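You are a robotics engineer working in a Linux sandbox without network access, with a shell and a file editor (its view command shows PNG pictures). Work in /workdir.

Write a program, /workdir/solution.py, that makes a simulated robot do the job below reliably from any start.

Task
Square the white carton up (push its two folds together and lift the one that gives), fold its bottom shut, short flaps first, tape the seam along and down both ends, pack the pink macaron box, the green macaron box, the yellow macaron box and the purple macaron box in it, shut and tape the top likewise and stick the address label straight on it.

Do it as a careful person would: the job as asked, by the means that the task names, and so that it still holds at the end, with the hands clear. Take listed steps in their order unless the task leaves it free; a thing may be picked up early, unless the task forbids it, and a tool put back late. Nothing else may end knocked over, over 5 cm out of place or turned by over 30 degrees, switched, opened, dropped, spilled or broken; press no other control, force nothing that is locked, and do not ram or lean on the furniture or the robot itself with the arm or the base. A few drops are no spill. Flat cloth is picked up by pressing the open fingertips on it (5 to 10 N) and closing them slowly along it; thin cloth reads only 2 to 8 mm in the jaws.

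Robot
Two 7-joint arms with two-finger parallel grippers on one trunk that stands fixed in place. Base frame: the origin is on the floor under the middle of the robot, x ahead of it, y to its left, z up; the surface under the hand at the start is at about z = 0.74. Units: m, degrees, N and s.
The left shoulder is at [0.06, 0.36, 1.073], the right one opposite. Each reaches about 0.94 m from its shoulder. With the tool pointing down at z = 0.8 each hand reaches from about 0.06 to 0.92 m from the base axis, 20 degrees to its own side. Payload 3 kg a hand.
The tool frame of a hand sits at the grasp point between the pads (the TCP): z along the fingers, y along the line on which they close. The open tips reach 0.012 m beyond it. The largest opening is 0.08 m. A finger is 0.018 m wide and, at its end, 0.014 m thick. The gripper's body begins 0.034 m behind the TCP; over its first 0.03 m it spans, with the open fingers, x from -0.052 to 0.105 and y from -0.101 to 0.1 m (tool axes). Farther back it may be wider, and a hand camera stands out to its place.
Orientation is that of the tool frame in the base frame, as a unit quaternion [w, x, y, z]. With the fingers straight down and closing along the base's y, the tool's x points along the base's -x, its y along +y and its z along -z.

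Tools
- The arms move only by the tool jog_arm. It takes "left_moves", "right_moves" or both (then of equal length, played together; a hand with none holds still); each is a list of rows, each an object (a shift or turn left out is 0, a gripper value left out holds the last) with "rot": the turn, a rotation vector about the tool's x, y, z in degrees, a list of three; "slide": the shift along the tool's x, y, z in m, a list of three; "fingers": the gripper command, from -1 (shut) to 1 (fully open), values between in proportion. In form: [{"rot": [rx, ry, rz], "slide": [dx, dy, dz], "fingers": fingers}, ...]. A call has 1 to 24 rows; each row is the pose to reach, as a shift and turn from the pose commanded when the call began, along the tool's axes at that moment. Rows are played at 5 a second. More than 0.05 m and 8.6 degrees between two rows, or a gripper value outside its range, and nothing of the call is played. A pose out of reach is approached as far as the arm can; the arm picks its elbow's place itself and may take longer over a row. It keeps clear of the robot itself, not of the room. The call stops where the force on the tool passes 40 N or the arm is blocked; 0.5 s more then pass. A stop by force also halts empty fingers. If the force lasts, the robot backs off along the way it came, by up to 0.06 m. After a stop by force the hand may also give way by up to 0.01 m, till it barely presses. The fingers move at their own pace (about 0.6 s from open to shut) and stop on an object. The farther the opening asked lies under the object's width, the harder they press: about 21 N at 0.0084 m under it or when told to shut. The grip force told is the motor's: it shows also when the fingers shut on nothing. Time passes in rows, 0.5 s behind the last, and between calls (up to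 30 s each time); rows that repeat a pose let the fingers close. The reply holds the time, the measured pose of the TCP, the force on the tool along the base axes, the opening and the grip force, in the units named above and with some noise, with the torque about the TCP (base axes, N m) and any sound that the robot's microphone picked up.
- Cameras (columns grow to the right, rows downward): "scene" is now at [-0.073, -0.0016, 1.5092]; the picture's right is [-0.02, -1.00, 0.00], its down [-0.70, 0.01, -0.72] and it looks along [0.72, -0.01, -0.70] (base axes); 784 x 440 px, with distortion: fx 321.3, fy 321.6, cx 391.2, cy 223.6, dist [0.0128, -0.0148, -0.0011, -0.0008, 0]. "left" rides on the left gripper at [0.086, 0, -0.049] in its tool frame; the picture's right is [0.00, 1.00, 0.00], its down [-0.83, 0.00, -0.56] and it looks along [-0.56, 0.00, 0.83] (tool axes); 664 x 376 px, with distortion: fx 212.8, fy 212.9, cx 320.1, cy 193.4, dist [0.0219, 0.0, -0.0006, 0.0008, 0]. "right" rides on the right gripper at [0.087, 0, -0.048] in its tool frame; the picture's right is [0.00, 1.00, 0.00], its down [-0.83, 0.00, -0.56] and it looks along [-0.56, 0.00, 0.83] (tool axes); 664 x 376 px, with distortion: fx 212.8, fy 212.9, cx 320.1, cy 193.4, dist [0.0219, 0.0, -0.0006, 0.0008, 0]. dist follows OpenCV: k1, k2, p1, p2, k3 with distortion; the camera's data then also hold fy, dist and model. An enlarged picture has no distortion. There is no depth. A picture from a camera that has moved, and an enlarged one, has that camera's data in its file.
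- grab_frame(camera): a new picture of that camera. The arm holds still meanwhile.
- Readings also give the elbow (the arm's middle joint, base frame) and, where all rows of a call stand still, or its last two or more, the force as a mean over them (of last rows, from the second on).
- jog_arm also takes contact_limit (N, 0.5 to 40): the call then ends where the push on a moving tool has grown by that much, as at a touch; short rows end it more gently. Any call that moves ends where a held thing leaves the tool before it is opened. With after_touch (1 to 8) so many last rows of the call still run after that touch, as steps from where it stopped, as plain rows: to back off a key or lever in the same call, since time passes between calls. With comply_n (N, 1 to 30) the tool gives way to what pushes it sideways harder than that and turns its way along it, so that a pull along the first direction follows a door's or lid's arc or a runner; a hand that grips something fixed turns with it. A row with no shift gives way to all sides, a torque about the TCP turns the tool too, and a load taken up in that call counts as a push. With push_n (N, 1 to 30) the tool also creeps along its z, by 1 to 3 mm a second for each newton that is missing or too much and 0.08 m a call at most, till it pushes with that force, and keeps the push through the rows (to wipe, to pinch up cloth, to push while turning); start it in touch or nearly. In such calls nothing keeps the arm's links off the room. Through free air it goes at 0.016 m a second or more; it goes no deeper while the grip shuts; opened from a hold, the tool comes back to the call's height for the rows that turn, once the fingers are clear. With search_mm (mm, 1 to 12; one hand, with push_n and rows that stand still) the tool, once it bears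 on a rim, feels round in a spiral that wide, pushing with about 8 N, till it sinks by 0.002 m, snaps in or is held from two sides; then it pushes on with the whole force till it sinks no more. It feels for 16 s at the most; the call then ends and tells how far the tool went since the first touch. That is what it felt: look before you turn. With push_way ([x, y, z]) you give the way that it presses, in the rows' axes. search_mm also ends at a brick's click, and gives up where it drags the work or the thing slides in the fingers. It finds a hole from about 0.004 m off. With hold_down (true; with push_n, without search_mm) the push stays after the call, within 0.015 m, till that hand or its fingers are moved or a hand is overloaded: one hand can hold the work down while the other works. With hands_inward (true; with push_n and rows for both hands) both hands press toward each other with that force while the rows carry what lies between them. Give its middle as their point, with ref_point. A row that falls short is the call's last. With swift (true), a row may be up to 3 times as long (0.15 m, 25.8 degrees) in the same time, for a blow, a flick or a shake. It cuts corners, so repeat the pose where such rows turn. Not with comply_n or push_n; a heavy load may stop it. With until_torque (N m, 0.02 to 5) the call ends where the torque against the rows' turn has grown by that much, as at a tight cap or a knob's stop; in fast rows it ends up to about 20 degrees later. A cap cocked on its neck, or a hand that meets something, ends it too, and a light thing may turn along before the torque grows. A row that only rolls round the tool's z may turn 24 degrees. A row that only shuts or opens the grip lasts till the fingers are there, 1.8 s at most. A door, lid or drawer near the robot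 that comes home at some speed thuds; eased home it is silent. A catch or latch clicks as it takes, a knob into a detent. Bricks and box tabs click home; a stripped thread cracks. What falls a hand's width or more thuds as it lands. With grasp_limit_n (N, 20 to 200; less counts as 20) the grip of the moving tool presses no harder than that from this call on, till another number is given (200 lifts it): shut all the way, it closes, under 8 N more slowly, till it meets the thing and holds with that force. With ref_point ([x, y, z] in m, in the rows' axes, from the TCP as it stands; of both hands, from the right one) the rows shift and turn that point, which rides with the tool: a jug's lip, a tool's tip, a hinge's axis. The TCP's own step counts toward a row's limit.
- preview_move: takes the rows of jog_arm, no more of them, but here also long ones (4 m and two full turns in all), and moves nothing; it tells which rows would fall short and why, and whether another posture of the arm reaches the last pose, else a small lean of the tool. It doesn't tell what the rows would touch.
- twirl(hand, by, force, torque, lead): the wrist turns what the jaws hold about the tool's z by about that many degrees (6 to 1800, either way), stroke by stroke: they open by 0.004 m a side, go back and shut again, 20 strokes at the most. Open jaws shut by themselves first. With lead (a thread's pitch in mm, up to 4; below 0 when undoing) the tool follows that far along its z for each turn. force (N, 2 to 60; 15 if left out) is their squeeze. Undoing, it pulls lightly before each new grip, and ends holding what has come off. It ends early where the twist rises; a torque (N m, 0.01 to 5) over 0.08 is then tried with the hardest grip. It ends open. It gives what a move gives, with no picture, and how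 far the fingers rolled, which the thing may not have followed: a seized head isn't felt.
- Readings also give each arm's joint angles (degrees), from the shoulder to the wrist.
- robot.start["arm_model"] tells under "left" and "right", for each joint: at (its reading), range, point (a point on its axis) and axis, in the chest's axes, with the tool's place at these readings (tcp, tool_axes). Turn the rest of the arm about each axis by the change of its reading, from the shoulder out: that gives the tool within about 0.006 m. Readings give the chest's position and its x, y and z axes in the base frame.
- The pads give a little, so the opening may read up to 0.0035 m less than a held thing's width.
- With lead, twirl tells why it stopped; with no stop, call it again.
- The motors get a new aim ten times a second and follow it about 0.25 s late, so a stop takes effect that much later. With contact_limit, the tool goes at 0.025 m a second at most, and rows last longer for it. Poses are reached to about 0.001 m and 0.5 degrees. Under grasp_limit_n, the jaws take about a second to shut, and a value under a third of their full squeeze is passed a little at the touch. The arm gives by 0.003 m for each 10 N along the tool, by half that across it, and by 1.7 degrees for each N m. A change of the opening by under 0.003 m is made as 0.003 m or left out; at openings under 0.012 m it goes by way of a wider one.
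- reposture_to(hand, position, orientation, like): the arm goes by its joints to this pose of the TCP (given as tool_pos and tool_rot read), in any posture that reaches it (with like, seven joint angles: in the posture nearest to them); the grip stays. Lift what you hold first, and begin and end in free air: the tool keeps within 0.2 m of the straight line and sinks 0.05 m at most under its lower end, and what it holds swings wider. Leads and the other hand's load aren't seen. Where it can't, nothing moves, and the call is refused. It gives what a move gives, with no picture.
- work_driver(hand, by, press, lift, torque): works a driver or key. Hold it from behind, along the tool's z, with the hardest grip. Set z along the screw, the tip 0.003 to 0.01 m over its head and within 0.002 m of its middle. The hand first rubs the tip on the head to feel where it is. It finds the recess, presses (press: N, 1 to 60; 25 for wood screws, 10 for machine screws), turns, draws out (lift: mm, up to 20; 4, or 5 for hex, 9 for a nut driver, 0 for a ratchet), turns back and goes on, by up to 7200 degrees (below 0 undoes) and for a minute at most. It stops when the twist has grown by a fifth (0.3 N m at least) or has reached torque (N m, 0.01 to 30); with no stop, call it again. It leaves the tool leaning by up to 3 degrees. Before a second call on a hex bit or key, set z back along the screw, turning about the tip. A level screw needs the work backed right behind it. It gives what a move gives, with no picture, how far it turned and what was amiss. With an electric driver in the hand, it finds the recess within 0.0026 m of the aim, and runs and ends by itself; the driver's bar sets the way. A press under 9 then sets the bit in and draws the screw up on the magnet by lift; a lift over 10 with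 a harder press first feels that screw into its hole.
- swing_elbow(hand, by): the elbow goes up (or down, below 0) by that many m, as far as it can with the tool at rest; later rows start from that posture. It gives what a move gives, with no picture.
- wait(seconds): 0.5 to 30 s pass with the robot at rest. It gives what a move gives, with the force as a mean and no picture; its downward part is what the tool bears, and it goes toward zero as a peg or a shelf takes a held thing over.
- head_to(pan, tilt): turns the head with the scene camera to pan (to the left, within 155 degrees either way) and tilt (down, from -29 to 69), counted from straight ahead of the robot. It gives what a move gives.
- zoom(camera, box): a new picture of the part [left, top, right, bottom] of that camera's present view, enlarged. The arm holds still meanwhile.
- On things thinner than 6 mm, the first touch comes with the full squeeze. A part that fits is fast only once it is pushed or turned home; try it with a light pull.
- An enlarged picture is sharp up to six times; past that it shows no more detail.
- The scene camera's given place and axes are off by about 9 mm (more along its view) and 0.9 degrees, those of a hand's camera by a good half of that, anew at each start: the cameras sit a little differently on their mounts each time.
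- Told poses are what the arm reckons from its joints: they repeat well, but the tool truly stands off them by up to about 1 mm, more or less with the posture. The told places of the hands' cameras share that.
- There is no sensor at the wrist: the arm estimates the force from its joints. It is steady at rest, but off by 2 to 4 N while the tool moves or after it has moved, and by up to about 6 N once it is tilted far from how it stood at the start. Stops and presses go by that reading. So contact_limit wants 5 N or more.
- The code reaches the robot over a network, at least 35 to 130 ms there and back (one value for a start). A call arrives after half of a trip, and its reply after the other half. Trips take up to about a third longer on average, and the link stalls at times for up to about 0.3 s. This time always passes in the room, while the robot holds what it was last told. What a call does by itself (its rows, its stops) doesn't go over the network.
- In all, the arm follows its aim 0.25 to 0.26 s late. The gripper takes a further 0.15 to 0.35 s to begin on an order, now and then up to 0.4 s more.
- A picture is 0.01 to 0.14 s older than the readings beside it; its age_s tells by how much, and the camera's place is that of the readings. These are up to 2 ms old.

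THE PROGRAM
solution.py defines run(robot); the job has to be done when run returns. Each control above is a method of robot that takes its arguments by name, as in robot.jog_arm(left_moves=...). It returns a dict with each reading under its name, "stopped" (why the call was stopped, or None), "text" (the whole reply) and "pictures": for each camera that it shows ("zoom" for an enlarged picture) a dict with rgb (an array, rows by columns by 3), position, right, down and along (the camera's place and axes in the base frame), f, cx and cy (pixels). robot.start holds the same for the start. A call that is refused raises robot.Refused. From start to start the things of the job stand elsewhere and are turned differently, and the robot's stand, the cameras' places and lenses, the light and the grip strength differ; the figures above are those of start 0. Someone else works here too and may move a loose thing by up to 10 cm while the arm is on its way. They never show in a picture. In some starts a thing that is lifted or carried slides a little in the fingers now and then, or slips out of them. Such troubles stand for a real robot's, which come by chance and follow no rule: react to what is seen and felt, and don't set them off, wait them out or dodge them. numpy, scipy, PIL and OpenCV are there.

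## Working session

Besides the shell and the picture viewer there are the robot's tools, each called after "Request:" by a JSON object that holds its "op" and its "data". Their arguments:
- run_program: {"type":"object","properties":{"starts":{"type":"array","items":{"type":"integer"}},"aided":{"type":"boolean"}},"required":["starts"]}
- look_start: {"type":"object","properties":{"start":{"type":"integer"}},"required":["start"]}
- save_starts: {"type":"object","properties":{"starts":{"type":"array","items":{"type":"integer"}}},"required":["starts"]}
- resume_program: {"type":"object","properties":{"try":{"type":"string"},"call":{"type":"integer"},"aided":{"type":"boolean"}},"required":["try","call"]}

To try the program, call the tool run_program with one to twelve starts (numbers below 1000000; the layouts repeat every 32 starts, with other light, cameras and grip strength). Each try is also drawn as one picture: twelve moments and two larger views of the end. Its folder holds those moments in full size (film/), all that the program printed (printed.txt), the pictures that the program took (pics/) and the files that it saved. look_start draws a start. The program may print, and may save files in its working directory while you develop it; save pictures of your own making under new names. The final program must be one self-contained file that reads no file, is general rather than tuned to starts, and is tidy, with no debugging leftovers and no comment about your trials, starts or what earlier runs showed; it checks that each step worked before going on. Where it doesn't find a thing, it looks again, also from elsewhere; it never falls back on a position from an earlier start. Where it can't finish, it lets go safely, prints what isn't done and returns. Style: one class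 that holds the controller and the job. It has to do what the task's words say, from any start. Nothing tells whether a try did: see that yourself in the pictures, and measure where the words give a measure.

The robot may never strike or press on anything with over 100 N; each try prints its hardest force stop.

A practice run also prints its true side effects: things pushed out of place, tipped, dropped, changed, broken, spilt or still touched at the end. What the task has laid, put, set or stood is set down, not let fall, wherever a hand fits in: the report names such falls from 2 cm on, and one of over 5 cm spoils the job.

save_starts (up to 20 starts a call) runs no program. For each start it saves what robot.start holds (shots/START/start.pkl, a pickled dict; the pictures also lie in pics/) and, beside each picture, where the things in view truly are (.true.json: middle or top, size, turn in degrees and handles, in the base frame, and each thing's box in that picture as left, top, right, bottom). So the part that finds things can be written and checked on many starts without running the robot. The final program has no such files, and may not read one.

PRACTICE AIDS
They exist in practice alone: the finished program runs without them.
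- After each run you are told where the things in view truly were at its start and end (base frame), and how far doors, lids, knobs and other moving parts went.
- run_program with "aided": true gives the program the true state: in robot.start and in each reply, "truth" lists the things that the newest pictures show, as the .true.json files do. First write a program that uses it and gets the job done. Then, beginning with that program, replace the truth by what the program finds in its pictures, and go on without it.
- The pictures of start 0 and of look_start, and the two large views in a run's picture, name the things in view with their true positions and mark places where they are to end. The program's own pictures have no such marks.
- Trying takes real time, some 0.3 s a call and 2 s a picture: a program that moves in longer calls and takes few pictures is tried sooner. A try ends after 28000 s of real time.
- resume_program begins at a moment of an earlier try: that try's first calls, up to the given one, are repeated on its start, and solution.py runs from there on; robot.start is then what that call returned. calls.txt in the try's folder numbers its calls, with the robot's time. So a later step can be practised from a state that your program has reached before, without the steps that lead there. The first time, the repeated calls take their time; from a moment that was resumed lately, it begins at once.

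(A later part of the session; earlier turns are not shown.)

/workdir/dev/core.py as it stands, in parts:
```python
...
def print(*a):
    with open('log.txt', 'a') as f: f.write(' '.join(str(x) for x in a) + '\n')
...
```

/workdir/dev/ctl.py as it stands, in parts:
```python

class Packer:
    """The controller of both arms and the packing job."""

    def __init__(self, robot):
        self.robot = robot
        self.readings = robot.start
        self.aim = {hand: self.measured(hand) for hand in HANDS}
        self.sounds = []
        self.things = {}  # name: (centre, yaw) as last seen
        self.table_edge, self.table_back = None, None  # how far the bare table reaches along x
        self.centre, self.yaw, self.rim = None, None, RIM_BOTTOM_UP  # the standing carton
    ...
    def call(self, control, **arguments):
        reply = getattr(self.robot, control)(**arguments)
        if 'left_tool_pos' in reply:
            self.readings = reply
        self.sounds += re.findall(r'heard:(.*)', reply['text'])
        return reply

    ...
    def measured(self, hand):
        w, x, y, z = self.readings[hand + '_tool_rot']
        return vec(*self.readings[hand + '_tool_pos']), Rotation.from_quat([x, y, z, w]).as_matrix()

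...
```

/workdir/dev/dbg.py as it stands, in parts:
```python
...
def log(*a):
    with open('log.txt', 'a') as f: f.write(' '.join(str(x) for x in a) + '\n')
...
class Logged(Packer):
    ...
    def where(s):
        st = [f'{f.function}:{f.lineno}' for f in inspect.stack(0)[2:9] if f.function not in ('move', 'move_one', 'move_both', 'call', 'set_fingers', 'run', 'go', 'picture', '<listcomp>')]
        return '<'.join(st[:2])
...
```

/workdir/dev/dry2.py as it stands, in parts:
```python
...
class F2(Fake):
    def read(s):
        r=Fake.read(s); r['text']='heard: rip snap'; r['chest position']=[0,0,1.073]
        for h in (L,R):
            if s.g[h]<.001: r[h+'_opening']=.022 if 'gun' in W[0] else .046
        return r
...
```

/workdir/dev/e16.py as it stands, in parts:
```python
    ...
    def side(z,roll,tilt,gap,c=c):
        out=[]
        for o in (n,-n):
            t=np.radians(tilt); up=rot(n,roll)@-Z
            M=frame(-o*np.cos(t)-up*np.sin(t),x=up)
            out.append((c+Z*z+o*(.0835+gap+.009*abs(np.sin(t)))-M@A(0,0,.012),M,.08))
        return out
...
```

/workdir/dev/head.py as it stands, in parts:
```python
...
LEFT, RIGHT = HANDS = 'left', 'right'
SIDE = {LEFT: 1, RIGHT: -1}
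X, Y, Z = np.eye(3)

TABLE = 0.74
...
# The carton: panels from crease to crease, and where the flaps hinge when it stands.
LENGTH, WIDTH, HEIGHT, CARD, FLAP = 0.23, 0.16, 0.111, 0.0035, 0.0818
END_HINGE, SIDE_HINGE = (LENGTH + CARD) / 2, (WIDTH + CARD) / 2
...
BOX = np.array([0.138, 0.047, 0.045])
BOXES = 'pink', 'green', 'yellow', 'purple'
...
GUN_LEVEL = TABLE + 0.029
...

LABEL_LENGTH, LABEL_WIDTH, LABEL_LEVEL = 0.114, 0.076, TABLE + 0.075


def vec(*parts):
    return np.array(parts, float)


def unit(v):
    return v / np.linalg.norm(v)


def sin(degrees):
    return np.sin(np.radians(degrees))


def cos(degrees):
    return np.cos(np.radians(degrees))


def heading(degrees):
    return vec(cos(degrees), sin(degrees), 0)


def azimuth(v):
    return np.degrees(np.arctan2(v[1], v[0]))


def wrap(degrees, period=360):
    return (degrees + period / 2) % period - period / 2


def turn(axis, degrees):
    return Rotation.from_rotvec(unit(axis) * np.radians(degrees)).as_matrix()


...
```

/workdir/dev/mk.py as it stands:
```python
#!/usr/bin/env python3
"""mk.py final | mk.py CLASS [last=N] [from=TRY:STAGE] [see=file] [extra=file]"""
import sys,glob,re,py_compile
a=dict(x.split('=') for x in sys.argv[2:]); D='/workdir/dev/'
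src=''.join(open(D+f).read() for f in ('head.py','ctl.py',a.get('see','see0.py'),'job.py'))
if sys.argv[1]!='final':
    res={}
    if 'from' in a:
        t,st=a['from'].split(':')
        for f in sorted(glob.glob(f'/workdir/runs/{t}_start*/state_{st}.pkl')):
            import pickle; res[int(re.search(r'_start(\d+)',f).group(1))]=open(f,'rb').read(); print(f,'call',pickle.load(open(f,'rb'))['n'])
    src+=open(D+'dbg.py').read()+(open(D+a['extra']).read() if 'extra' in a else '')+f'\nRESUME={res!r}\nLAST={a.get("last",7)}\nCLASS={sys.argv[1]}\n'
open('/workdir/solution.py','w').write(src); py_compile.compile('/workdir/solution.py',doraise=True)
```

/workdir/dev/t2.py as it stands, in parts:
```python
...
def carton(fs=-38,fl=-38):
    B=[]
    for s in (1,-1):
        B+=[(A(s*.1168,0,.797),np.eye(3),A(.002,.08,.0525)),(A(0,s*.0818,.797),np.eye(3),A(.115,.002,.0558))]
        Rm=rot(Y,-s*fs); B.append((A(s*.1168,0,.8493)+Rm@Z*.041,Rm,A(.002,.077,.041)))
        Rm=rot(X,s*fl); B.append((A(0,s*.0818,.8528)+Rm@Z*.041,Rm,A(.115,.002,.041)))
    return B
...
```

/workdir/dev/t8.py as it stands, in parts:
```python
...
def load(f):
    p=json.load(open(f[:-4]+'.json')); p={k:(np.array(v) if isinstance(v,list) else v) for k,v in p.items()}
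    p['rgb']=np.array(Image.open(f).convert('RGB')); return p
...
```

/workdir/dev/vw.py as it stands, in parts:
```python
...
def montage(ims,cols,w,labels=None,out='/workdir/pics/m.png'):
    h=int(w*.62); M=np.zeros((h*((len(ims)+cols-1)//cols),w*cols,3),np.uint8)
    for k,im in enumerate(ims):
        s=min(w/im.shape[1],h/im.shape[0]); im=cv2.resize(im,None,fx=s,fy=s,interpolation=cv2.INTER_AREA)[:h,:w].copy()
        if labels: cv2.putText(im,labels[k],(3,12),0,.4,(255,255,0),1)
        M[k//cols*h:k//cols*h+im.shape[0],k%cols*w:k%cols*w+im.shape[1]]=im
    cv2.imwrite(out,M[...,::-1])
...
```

View /workdir/pics/m.png

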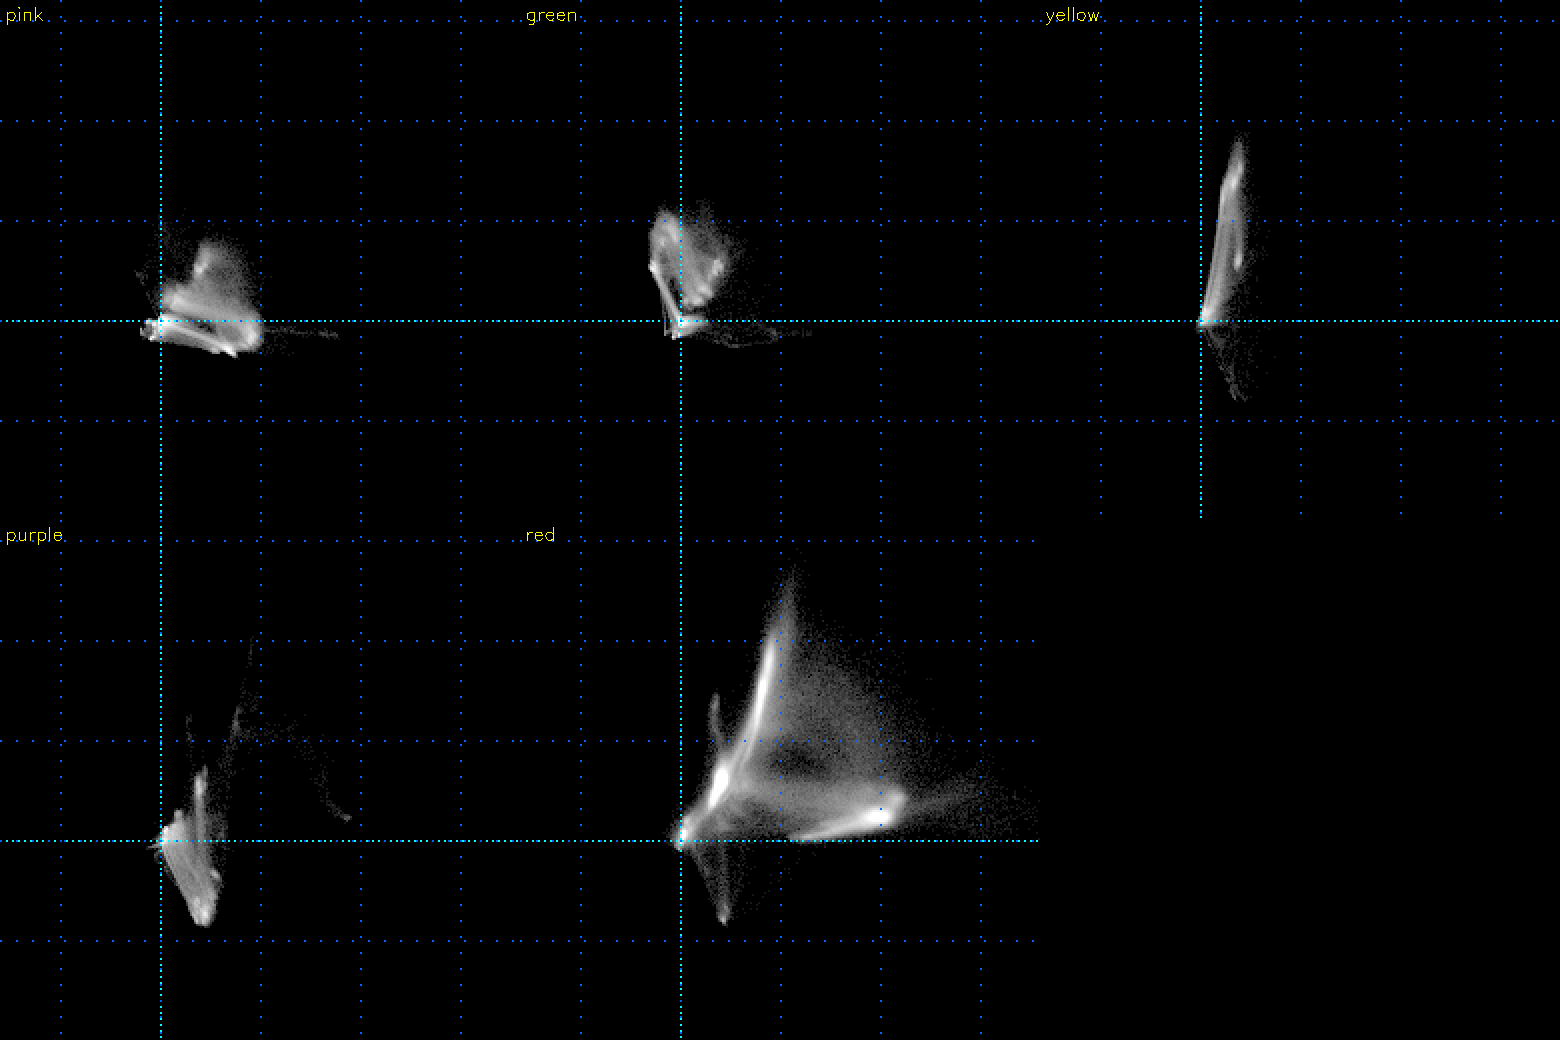

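```bash
cd /workdir/dev; python3 - <<'E'
s=open('head.py').read()
a=s.index("\n\nclass Packer") if "class Packer" in s else len(s)
print(repr(s[-200:]))
E
cat > geo.py <<'E'


# A solid is a list of blocks (centre, axes, half sizes). A state begins with x, y and yaw.

def set_down(state, blocks):
    """The solid made of blocks (centre, yaw, size) that are given in a thing's own level frame."""
    frame = turn(Z, state[2])
    return [(vec(*state[:2], TABLE) + frame @ centre, turn(Z, state[2] + yaw), vec(*size) / 2) for centre, yaw, size in blocks]


def flat_solid(state):
    """The upper face of the flat carton: a short and a long panel, each with its two flaps."""
    blocks = []
    for middle, length, height in ((LENGTH / 2, WIDTH, HEIGHT - 2 * CARD), (-WIDTH / 2, LENGTH, HEIGHT)):
        blocks.append(((0, middle, 0.0126), 0, (height, length, 0)))
        blocks += [((side * (height + FLAP) / 2, middle, 0.0126), 0, (FLAP, length - 2 * SLOT, 0)) for side in (-1, 1)]
    solid = set_down(state, blocks)
    slope, crease = turn(heading(state[2]), -2), solid[0][0] - solid[0][1][:, 1] * WIDTH / 2
    return [(crease + slope @ (centre - crease), slope @ axes, half) for centre, axes, half in solid[:3]] + solid[3:]


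def carton_solid(state, rim):
    """The standing carton. Its state goes on with its skew and the angles of its two short and two long flaps."""
    along, across, solid = heading(state[2]), heading(state[2] + 90 + state[3]), []
    walls = [(across, along * side * END_HINGE, WIDTH, rim - CARD) for side in (-1, 1)]
    walls += [(along, across * side * SIDE_HINGE, LENGTH, rim) for side in (-1, 1)]
    for (run, offset, length, level), angle in zip(walls, state[4:]):
        foot, outward = vec(*state[:2], 0) + offset, unit(offset - run * (offset @ run))
        to_edge = Z * cos(angle) - outward * sin(angle)
        solid.append((foot + Z * (TABLE + level) / 2, np.column_stack([run, outward, Z]), vec(length + CARD, CARD, level - TABLE) / 2))
        solid.append((foot + Z * level + to_edge * FLAP / 2, np.column_stack([run, np.cross(to_edge, run), to_edge]),
                      vec(length - 2 * SLOT, CARD, FLAP) / 2))
    return solid


def box_solid(state):
    return set_down(state, [((0, 0, BOX[2] / 2), 0, BOX)])


def gun_solid(state):
    """The red parts of the tape gun: its handle, and the hub of its roll."""
    hub = [((0.036, 0.0075, 0.056), yaw, (0.076, 0.076 * sin(15) / cos(15), 0)) for yaw in range(0, 180, 30)]
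    return set_down(state, [((-0.087, -0.0165, GUN_LEVEL - TABLE), 0, (0.132, 0.02, 0.032)), *hub])


def label_solid(state):
    return set_down(state, [((0, 0, LABEL_LEVEL - TABLE), 0, (LABEL_LENGTH, LABEL_WIDTH, 0))])


def first_hits(solid, eye, points):
    """How far beyond each point the ray from the eye first meets the solid."""
    centres, axes, halves = map(np.array, zip(*solid))
    ranges = np.linalg.norm(points - eye, axis=1)
    rays = np.einsum('pi,bij->pbj', (points - eye) / ranges[:, None], axes) + 1e-12
    middle, margin = np.einsum('bi,bij->bj', centres - eye, axes) / rays, (halves + 1e-5) / np.abs(rays)
    entering, leaving = (middle - margin).max(axis=2), (middle + margin).min(axis=2)
    return np.where(entering < leaving, entering, np.inf).min(axis=1) - ranges


def on_blocks(solid, owners, spots):
    centres, axes, halves = (np.array(column)[owners] for column in zip(*solid))
    return centres + np.einsum('pij,pj->pi', axes, spots * halves)


def contour(solid, eye, spacing):
    """Samples of the solid's outline as seen from the eye: their block, spot on it, direction and outward direction."""
    samples = []
    for owner, (_, axes, half) in enumerate(solid):
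        for axis in range(3):
            count = int(2 * half[axis] / spacing + 0.4)
            corners = [(u, v) for u in (1, -1)[:1 + (half[axis - 2] > 0)] for v in (1, -1)[:1 + (half[axis - 1] > 0)]]
            samples += [(owner, np.roll([(2 * index + 1) / count - 1, *corner], axis), axes[:, axis])
                        for index in range(count) for corner in corners]
    owners, spots, runs = map(np.array, zip(*samples))
    points = on_blocks(solid, owners, spots)
    outward = np.cross(runs, points - eye)
    outward /= np.linalg.norm(outward, axis=1, keepdims=True) + 1e-12
    outward *= np.sign(np.sum(outward * (points - on_blocks(solid, owners, 0 * spots)), axis=1, keepdims=True))
    inner, outer, farther = (first_hits(solid, eye, points + outward * step) for step in (-0.0003, 0.0003, 0.005))
    seen = (np.abs(inner) < 0.004) & (outer > 0.03) & (farther > 0.03)
    return owners[seen], spots[seen], runs[seen], outward[seen]


def tones(rgb):
    """Each pixel's hue, as the log of red and of blue over green, balanced on the wood; and its brightness."""
    smooth = cv2.GaussianBlur(rgb.astype(np.float32), (0, 0), 0.6) + 6
    hue = np.log(smooth[..., ::2] / smooth[..., 1:2]) - np.float32(ROOM_LIGHT)
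    wood = np.linalg.norm(hue - HUES['wood'], axis=2) < 0.12
    if wood.mean() > 0.03:
        hue -= np.median(hue[wood], axis=0) - np.float32(HUES['wood'])
    return np.dstack([hue, smooth.mean(axis=2)])


def likeness(tone, colour):
    """How surely pixels are of one colour rather than of the others, from 0 to 1."""
    closeness = {name: np.exp(-np.linalg.norm(tone[..., :2] - np.float32(hue), axis=-1) / 0.04) for name, hue in HUES.items()}
    return closeness[colour] / sum(closeness.values())


def sample(image, pixels):
    """The image's values at an array of pixels; NaN outside."""
    flat = pixels.reshape(-1, 2).astype(np.float32)
    rows = np.resize(flat, (len(flat) // 1024 + 1, 1024, 2))
    values = cv2.remap(image, rows, None, cv2.INTER_LINEAR, borderValue=(np.nan,) * 3)
    return values.reshape(-1, *image.shape[2:])[:len(flat)].reshape(pixels.shape[:-1] + image.shape[2:])
E
cat > see.py <<'E'

    # ------------------------------------------------------------------ cameras

    def set_up_cameras(self):
        """Notes how each camera is said to sit: on its hand's tool frame, or in the base frame."""
        self.mounts, self.corrections = {}, {camera: np.zeros(6) for camera in CAMERAS}
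        for camera in CAMERAS:
            self.note_mount(camera, self.robot.start['pictures'][camera])

    def note_mount(self, camera, view):
        origin, base = self.carrier(camera)
        axes = np.column_stack([view['right'], view['down'], view['along']])
        self.mounts[camera] = dict(place=base.T @ (view['position'] - origin), axes=base.T @ axes, f=view['f'],
                                   middle=vec(view['cx'], view['cy']), size=vec(*view['rgb'].shape[1::-1]))

    def carrier(self, camera):
        return self.measured(camera) if camera in HANDS else (np.zeros(3), np.eye(3))

    def picture(self, camera, points=None):
        """An undistorted picture, enlarged on the given points."""
        mount, (origin, base) = self.mounts[camera], self.carrier(camera)
        low, high = np.zeros(2), mount['size']
        if points is not None:
            local = ((points - origin) @ base - mount['place']) @ mount['axes']
            pixels = mount['f'] * local[:, :2] / np.maximum(local[:, 2:], 0.01) + mount['middle']
            low = np.clip(pixels.min(axis=0), 0, mount['size'] - 60)
            high = np.clip(pixels.max(axis=0), low + 60, mount['size'])
        view = self.call('zoom', camera=camera, box=[int(edge) for edge in (*low, *high)])['pictures']['zoom']
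        return dict(view, camera=camera, tones=tones(view['rgb']))

    def eye(self, view):
        """Where the camera truly was, and its axes."""
        correction, axes = self.corrections[view['camera']], np.column_stack([view['right'], view['down'], view['along']])
        return view['position'] + axes @ correction[:3], axes @ Rotation.from_rotvec(np.radians(correction[3:])).as_matrix()

    def project(self, view, points):
        position, axes = self.eye(view)
        local = (points - position) @ axes
        return view['f'] * local[..., :2] / np.maximum(local[..., 2:], 0.005) + (view['cx'], view['cy'])

    def colour_at(self, view, colour, points):
        return np.nan_to_num(likeness(sample(view['tones'], self.project(view, points)), colour))

    def search(self, model, colour, state, views, shifts, yaws, step, fill=0.0):
        """The state, among shifts and yaws, whose outline best parts a colour from its surroundings."""
        maps = []
        for view in views:
            pixel = np.linalg.norm(model(state)[0][0] - view['position']) / view['f']
            size = 2 * int(min(fill / pixel, 120) / 2) + 1
            filled = cv2.morphologyEx(likeness(view['tones'], colour), cv2.MORPH_CLOSE, np.ones((size, size), np.uint8))
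            maps.append(cv2.GaussianBlur(filled, (0, 0), 0.3 * step / pixel))
        best = -np.inf, state
        for yaw in yaws:
            turned = vec(*state[:2], yaw, *state[3:])
            solid, contrasts = model(turned), []
            for view, colour_map in zip(views, maps):
                owners, spots, _, outward = contour(solid, self.eye(view)[0], 0.015)
                points = on_blocks(solid, owners, spots) + shifts[:, None]
                inside, outside = (sample(colour_map, self.project(view, points + outward * side * 0.7 * step)) for side in (-1, 1))
                contrasts.append(np.nan_to_num(inside - outside))
            scores = np.hstack(contrasts).mean(axis=1)
            if scores.max() > best[0]:
                turned[:2] += shifts[scores.argmax(), :2]
                best = scores.max(), turned
        return best[1]

    def match_edges(self, solid, colour, view, reach):
        """For each outline sample in view, the strongest edge within reach that has the colour on its inner side."""
        position = self.eye(view)[0]
        owners, spots, runs, outward = contour(solid, position, 0.006)
        points = on_blocks(solid, owners, spots)
        pixels = self.project(view, points)
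        tangents = self.project(view, points + runs * 0.001) - pixels
        tangents /= np.linalg.norm(tangents, axis=1, keepdims=True)
        normals = tangents[:, ::-1] * (1, -1)
        scale = np.sum((self.project(view, points + outward * 0.001) - pixels) * normals, axis=1) / 0.001
        normals, scale = normals * np.sign(scale)[:, None], np.abs(scale)
        shown = np.isfinite(sample(view['tones'], pixels)[:, 0])
        if not shown.any():
            return None
        owners, spots, pixels, tangents, normals, scale = (part[shown] for part in (owners, spots, pixels, tangents, normals, scale))
        width = np.maximum(reach * scale, 2)[:, None]
        steps = np.arange(-int(width.max()) - 4, int(width.max()) + 4.1, 0.5)
        lines = pixels[:, None] + normals[:, None] * steps[:, None]
        profiles = np.mean([sample(view['tones'], lines + tangents[:, None] * aside) for aside in (-3, -1.5, 0, 1.5, 3)], axis=0)
        alike, inner, outer = likeness(profiles, colour), profiles[:, 3:-7], profiles[:, 7:-3]
        change = np.hypot(np.linalg.norm((outer - inner)[..., :2], axis=2), (outer - inner)[..., 2] / (outer + inner)[..., 2])
        strength, steps = np.nan_to_num(change * alike[:, :-10] * (1 - 0.5 * alike[:, 10:])), steps[5:-5]
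        peaks = np.zeros_like(strength)
        peaks[:, 1:-1] = strength[:, 1:-1] * (change[:, 1:-1] >= np.maximum(change[:, :-2], change[:, 2:]))
        best = (np.minimum(peaks, 0.3) * np.exp(-(steps / width) ** 2) * (np.abs(steps) <= width)).argmax(axis=1)
        weights = np.clip(peaks[np.arange(len(best)), best] / 0.1 - 0.15, 0, 1) * (best > 0)
        return dict(view=view, owners=owners, spots=spots, normals=normals / scale[:, None], weights=weights,
                    found=pixels + normals * steps[best, None])

    def misfits(self, solid, match):
        """How far, in metres, the outline lies from the edges that were matched to it."""
        pixels = self.project(match['view'], on_blocks(solid, match['owners'], match['spots']))
        return np.sum((pixels - match['found']) * match['normals'], axis=1)

    def fit(self, model, colour, guess, spread, views, reaches=(0.012, 0.006, 0.003, 0.002)):
        """Refines a state on the pictures' edges; also tells what share of the outline they bear out."""
        state, share = vec(*guess), 0.0
        for reach in reaches:
            matches = [match for view in views if (match := self.match_edges(model(state), colour, view, reach))]
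            if not matches:
                return state, 0.0

            def residuals(deviations):
                solid = model(guess + deviations * spread)
                misfit = np.concatenate([self.misfits(solid, match) for match in matches]) / (0.25 * reach)
                return np.concatenate([weights * np.sign(misfit) * np.sqrt(np.log1p(misfit ** 2)), deviations])

            weights = np.concatenate([match['weights'] for match in matches])
            state = guess + spread * least_squares(residuals, (state - guess) / spread, method='lm', ftol=1e-4, xtol=1e-4).x
            solid = model(state)
            share = np.mean(weights * (np.abs(np.concatenate([self.misfits(solid, match) for match in matches])) < 0.0015))
        return state, share
E
python3 - <<'E'
s=open('/workdir/dev/head.py').read()
s=s.replace("SIDE = {LEFT: 1, RIGHT: -1}\n","SIDE = {LEFT: 1, RIGHT: -1}\nCAMERAS = 'scene', LEFT, RIGHT\n")
s=s.replace("LENGTH, WIDTH, HEIGHT, CARD, FLAP = 0.23, 0.16, 0.111, 0.0035, 0.0818","LENGTH, WIDTH, HEIGHT, CARD, FLAP, SLOT = 0.23, 0.16, 0.111, 0.0035, 0.0818, 0.002")
s=s.replace("TABLE + 0.075\n","""TABLE + 0.075

# Hues as the log of red and of blue over green, in white light.
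ROOM_LIGHT = 0.045, -0.105
HUES = dict(white=(0, 0), wood=(0.19, -0.28), pink=(0.4, 0.1), green=(-0.12, -0.38), yellow=(0.14, -0.72),
            purple=(0.2, 0.36), red=(0.95, -0.12), tape=(0.42, -0.82))
""")
open('/workdir/dev/head.py','w').write(s)
s=open('/workdir/dev/mk.py').read()
s=s.replace("('head.py','ctl.py',a.get('see','see0.py'),'job.py')","('head.py','geo.py','ctl.py','see.py','find.py','job.py')")
open('/workdir/dev/mk.py','w').write(s)
E
touch find.py
cat > off.py <<'E'
"""offline perception harness"""
import sys,glob,time,pickle,os,vw
exec(''.join(open('/workdir/dev/'+f).read() for f in ('head.py','geo.py','ctl.py','see.py','find.py','job.py')))
np.set_printoptions(precision=2,suppress=True,linewidth=200)
NAMES = dict({b: b + ' macaron box' for b in BOXES}, gun='red tape gun', label='address label')
def packer():
    P=Packer.__new__(Packer); P.corrections={c:np.zeros(6) for c in CAMERAS}; P.things={}; return P
def views(run,pat='*'):
    out=[]
    for f in sorted(glob.glob(f'/workdir/runs/{run}/views/{pat}.pkl')):
        v=vw.load(f); v['tones']=tones(v['rgb']); out.append(v)
    return out
def true_state(v,name):
    T=v['truth']
    if name=='flat':
        a=heading(T['white carton inside']['yaw']); c=vec(*T['white carton']['centre'])+a*.08 if 'white carton' in v['fresh'] else vec(*T['white carton inside']['top'])+np.cross(Z,a)*.05+a*.08
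        yaw=T['white carton inside']['yaw']
        if 'white carton back wall' in v['fresh']: d=vec(*v['fresh']['white carton back wall']['axis']); yaw=azimuth(d)+90
        return vec(c[0],c[1],wrap(yaw+90,180))
    t=T[NAMES[name]]; return vec(*t['centre'][:2],wrap(t['yaw']+90,180) if name=='label' else t['yaw'])
def overlay(P,v,solid,colour,reach=.003,k=2):
    im=cv2.resize(v['rgb'],None,fx=k,fy=k,interpolation=cv2.INTER_CUBIC); m=P.match_edges(solid,colour,v,reach)
    if m:
        px=P.project(v,on_blocks(solid,m['owners'],m['spots'])); r=P.misfits(solid,m)
        for p,w,e in zip(px,m['weights'],r): cv2.circle(im,tuple(int(x) for x in (p+.5)*k),2,(0,255,0) if w>.5 and abs(e)<.001 else (255,0,255) if w>.5 else (0,0,255),-1)
    return im
def grid(r,step,ry=None):
    return np.array([(x,y,0) for x in np.arange(-r,r+1e-9,step) for y in np.arange(-(ry or r),(ry or r)+1e-9,step)])
RUNS=('025_start0','025_start2','025_start7','025_start10','025_start12','025_start13','026_start1','026_start4')
E
cat > t9.py <<'E'
exec(open('off.py').read())
for r in RUNS:
    V=[v for v in views(r,'0[01]*') if v['tag'] in('flat','calib')]; P=packer(); t=true_state(V[0],'flat'); t0=time.time()
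    def model(s):
        P.corrections=dict(zip(CAMERAS,s[3:].reshape(3,6))); return flat_solid(s)
    g=P.search(flat_solid,'white',vec(.65,0,0),V[:1],grid(.2,.012),range(-30,31,5),.012)
    g,sh0=P.fit(flat_solid,'white',g,vec(.05,.05,10),V[:1])
    sp=vec(.05,.05,10,*[.007]*3,*[.7]*3,*([.004]*3+[.4]*3)*2)
    s,sh=P.fit(model,'white',vec(*g,*np.zeros(18)),sp,V,(.025,.015,.008,.004,.002,.002))
    print(r,'%.1fs'%(time.time()-t0),(g-t)*[1000,1000,1],(s[:3]-t)*[1000,1000,1],'%.2f %.2f'%(sh0,sh),(s[3:].reshape(3,6)*([1000]*3+[1]*3)).round(1).tolist())
    pickle.dump(P.corrections,open('/tmp/cal_%s.pkl'%r.split('_')[1],'wb'))
    if r==RUNS[1]: vw.montage([overlay(P,v,flat_solid(s),'white') for v in V[:6]],2,900)
E
python3 t9.py
```

```text
'he table."""\n    steps = np.linspace(-1, 1, 15)\n    ring = [(u, v, 0) for s in steps for u, v in ((s, -1), (s, 1), (-1, s), (1, s))]\n    return centre + (np.array(ring) * [*half, 0]) @ turn(Z, yaw).T\n'
025_start0 1.1s [-6.03  8.62 -0.3 ] [0.48 0.29 0.26] 0.90 0.91 [[7.6, -1.6, 7.8, 0.2, 0.0, -0.5], [-1.9, -2.4, -2.2, -0.1, 0.5, -0.5], [0.4, 7.3, 2.6, -0.6, 0.4, -0.7]]
025_start2 1.2s [-6.15  5.48  0.04] [0.29 1.03 0.36] 0.87 0.87 [[0.2, 2.0, 1.0, 0.4, 0.2, -0.5], [-1.3, -2.1, -3.7, -0.1, 0.1, 0.3], [-1.6, 0.7, -5.3, 0.1, 0.3, -0.3]]
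025_start7 1.2s [-3.33  3.6  -0.25] [-0.42  1.75  0.43] 0.81 0.90 [[7.4, 5.5, 8.4, 0.4, -0.3, -0.4], [-5.3, -0.8, 5.5, -0.5, 0.5, -0.1], [-2.7, 1.6, -5.3, -0.2, -0.1, -0.6]]
025_start10 1.2s [15.25 21.99 -0.82] [1.   0.17 0.51] 0.75 0.88 [[8.7, 0.8, -11.6, -0.4, 0.6, -1.1], [-1.9, -0.8, -3.0, 0.2, 0.0, -0.3], [3.7, -5.0, 8.3, -0.1, -0.3, -0.2]]
025_start12 1.2s [-28.26   4.64   0.05] [-1.25  0.74  0.53] 0.55 0.88 [[8.1, -10.6, -7.0, 0.4, -0.4, -0.5], [-1.8, -2.0, -4.9, -0.3, 0.1, -0.2], [-3.5, -3.6, -6.3, 0.2, -0.1, -1.2]]
025_start13 1.2s [-13.53  12.66   0.54] [0.57 0.94 0.46] 0.55 0.90 [[6.9, 0.3, -12.2, 0.4, 0.1, -0.1], [-2.1, -2.2, -2.3, -0.4, -0.1, -0.2], [-0.3, 6.5, 3.2, 0.8, 0.3, -0.1]]
026_start1 1.2s [-8.96 -9.13  0.19] [ 1.41 -0.39 -0.33] 0.66 0.86 [[1.4, 3.0, 21.6, 0.5, -0.5, 0.6], [-4.4, -1.7, -12.8, 0.2, 0.4, -0.2], [5.6, -1.9, -2.3, 0.2, -0.5, 0.1]]
026_start4 1.2s [22.94  1.37 -0.19] [ 1.1   0.38 -1.02] 0.41 0.80 [[-4.7, 9.2, 6.8, -0.6, 0.5, 0.8], [0.7, -1.7, 4.0, 0.2, -0.7, 0.9], [0.8, 2.5, -4.5, -0.2, -0.6, 0.3]]
```

View /workdir/pics/m.png

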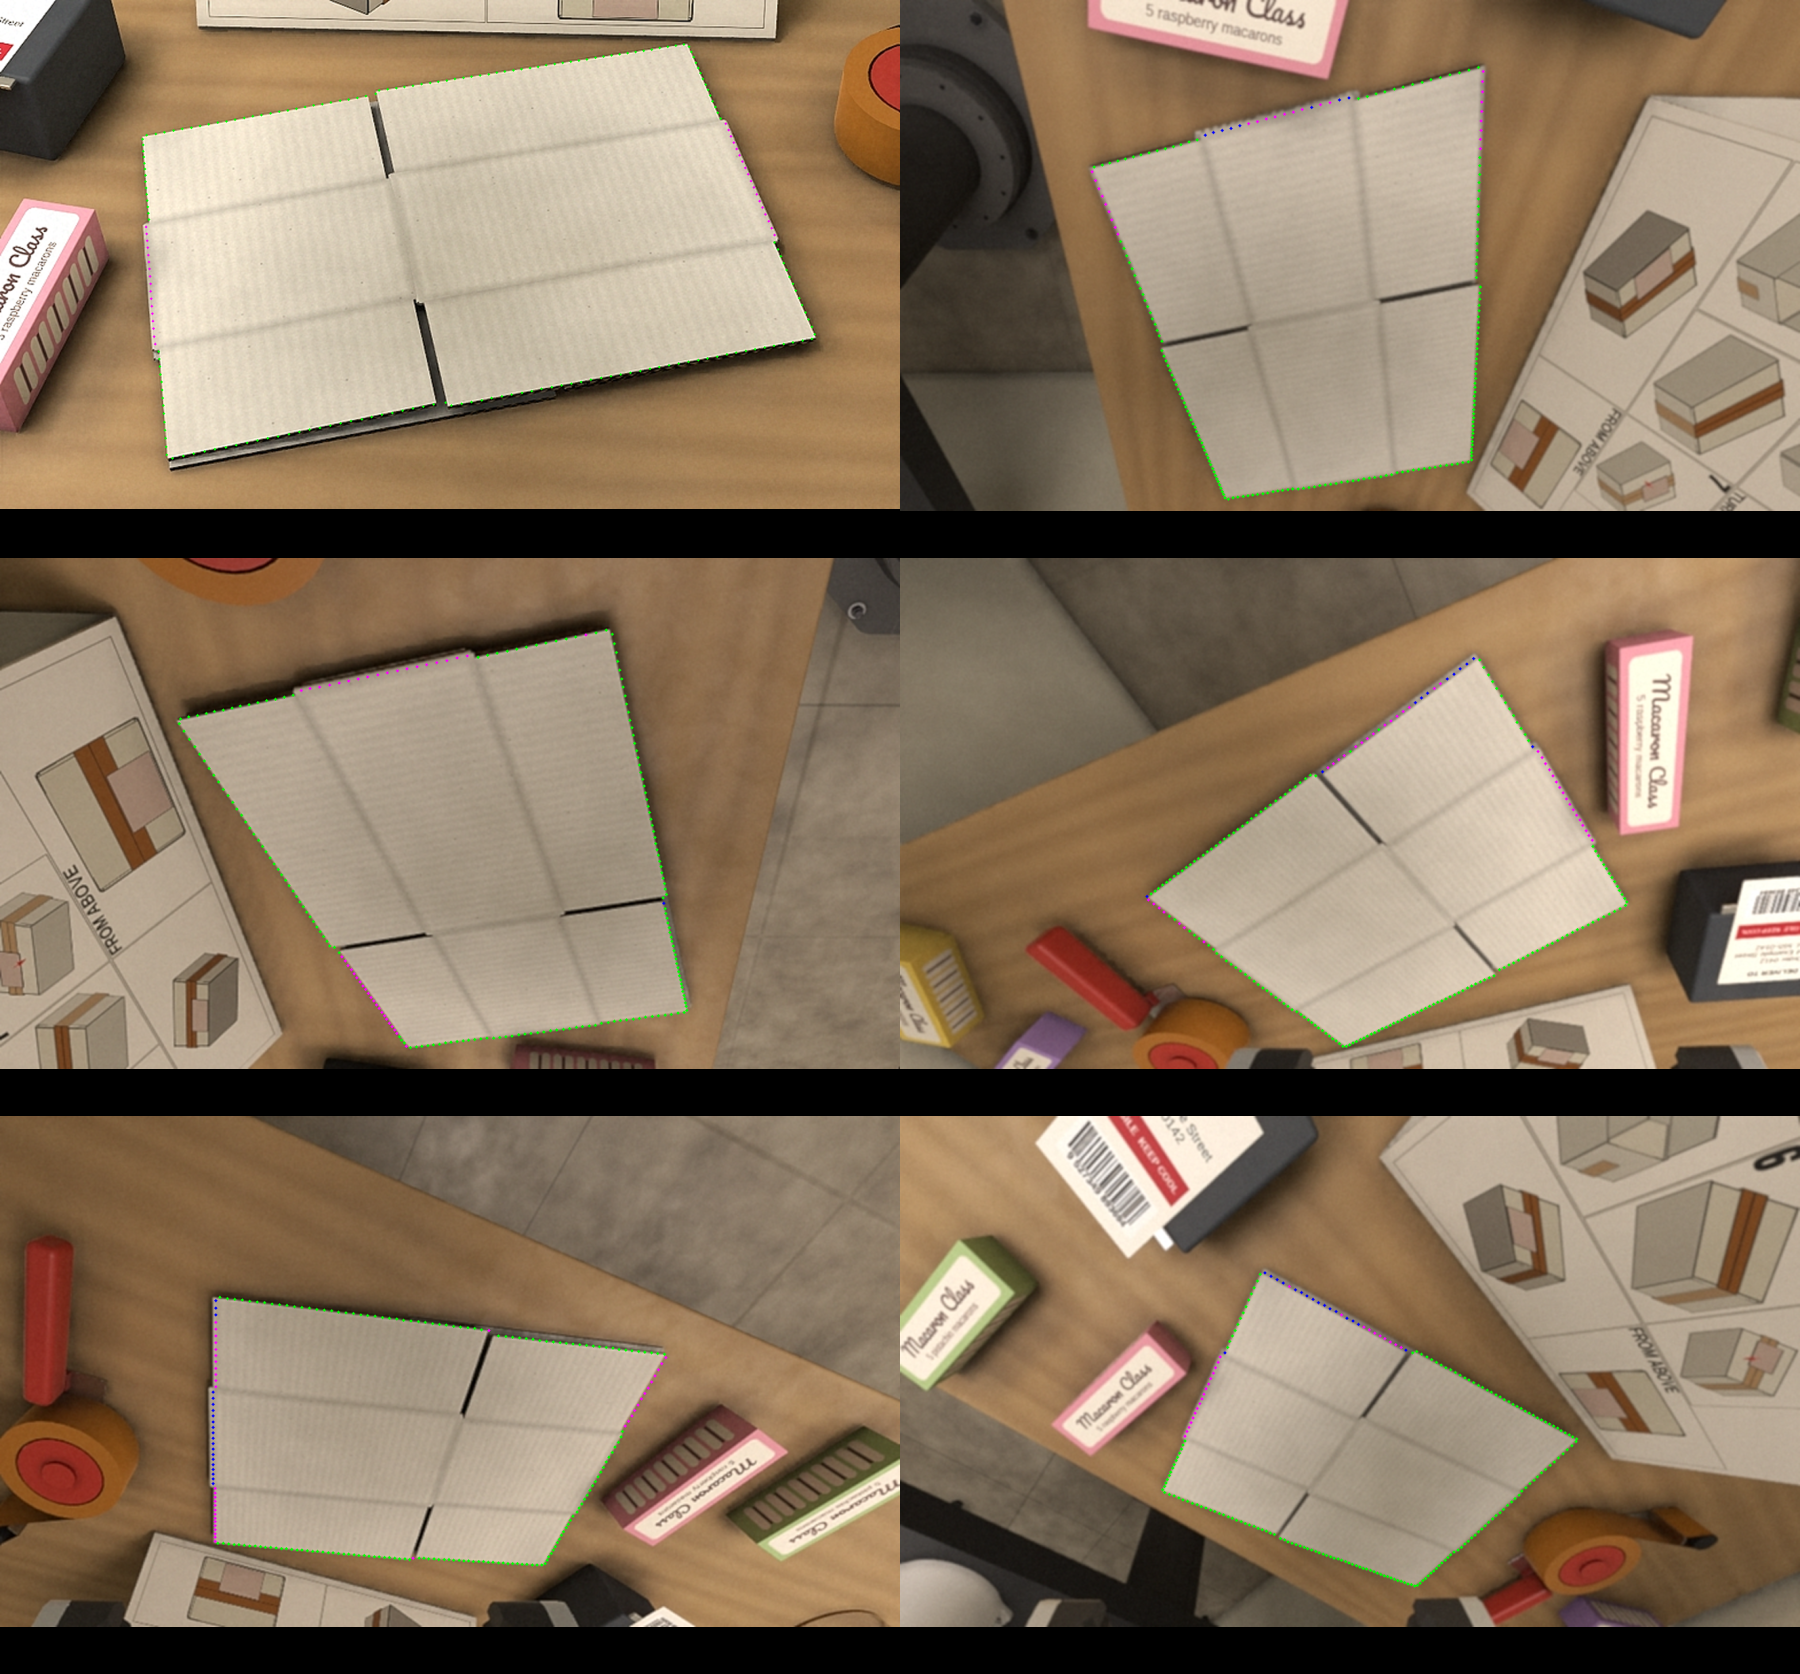

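```bash
cd /workdir/dev; cat > t10.py <<'E'
exec(open('off.py').read())
def flat2(state,d):
    extL,extR,slotS,slotL,fS,fL,zz=d
    blocks = []
    for middle, length, height,ext,slot,fl in ((LENGTH / 2, WIDTH, HEIGHT - 2 * CARD,extL,slotS,FLAP+fS), (-WIDTH / 2, LENGTH, HEIGHT,extR,slotL,FLAP+fL)):
        blocks.append(((0, middle, 0.0126+zz), 0, (height, length+2*ext, 0)))
        blocks += [((side * (height + fl) / 2, middle, 0.0126+zz), 0, (fl, length - 2 * slot, 0)) for side in (-1, 1)]
    solid = set_down(state, blocks)
    slope, crease = turn(heading(state[2]), -2), solid[0][0] - solid[0][1][:, 1] * WIDTH / 2
    return [(crease + slope @ (centre - crease), slope @ axes, half) for centre, axes, half in solid[:3]] + solid[3:]
D=[]
for r in RUNS:
    V=[v for v in views(r,'0[012]*') if v['tag'] in('flat','calib','hover flat')][:9]; P=packer(); t=true_state(V[0],'flat'); t0=time.time()
    cal=pickle.load(open('/tmp/cal_%s.pkl'%r.split('_')[1],'rb'))
    V=[v for v in V if np.linalg.norm((true_state(v,'flat')-t)[:2])<.003]
    def model(s):
        P.corrections=dict(zip(CAMERAS,s[3:21].reshape(3,6))); return flat2(s,s[21:])
    sp=vec(.05,.05,10,*[.007]*3,*[.7]*3,*([.004]*3+[.4]*3)*2,*[.003]*6,1e-6)
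    s,sh=P.fit(model,'white',vec(*t,*np.concatenate([cal[c] for c in CAMERAS]),.002,.002,.002,.002,0,0,0),sp,V,(.004,.003,.002,.002))
    print(r,len(V),(s[:3]-t)*[1000,1000,1],'%.2f'%sh,s[21:]*1000,s[5:21:6]*1000); D.append(s[21:])
print(np.median(D,0)*1000)
E
python3 t10.py
```

```text
025_start0 9 [0.82 0.21 0.2 ] 0.90 [ 2.04  1.66  1.7   2.03 -0.04  0.36  0.  ] [ 7.11 -3.61  2.17]
025_start2 9 [ 0.39 -0.19  0.24] 0.92 [ 3.75  2.01  0.34  1.75  0.36  0.62 -0.  ] [-4.68 -5.64 -5.89]
025_start7 9 [-0.39  1.03  0.42] 0.91 [ 1.15  0.72  2.78  3.01 -0.83 -0.32  0.  ] [12.98  4.95 -4.33]
025_start10 9 [ 0.83 -0.26  0.4 ] 0.93 [ 1.56  1.57  2.3   2.23 -0.54  0.19  0.  ] [-11.31  -3.42   8.59]
025_start12 9 [-1.15  0.46  0.31] 0.91 [ 2.27  1.61  1.59  2.15 -0.45  0.12 -0.  ] [-8.63 -5.22 -6.6 ]
025_start13 9 [0.42 1.04 0.37] 0.92 [ 1.15  1.25  2.72  2.53 -0.7  -0.06  0.  ] [-10.28  -1.51   3.57]
026_start1 9 [ 1.23 -0.2  -0.22] 0.91 [ 1.27  1.17  2.75  2.5  -0.55 -0.25  0.  ] [ 23.82 -12.56  -2.23]
026_start4 9 [ 0.95  0.3  -0.82] 0.80 [ 4.73  2.5  -0.83  1.32  0.54  0.85 -0.  ] [-3.    1.8  -7.77]
[ 1.8   1.59  2.    2.19 -0.49  0.16  0.  ]
```

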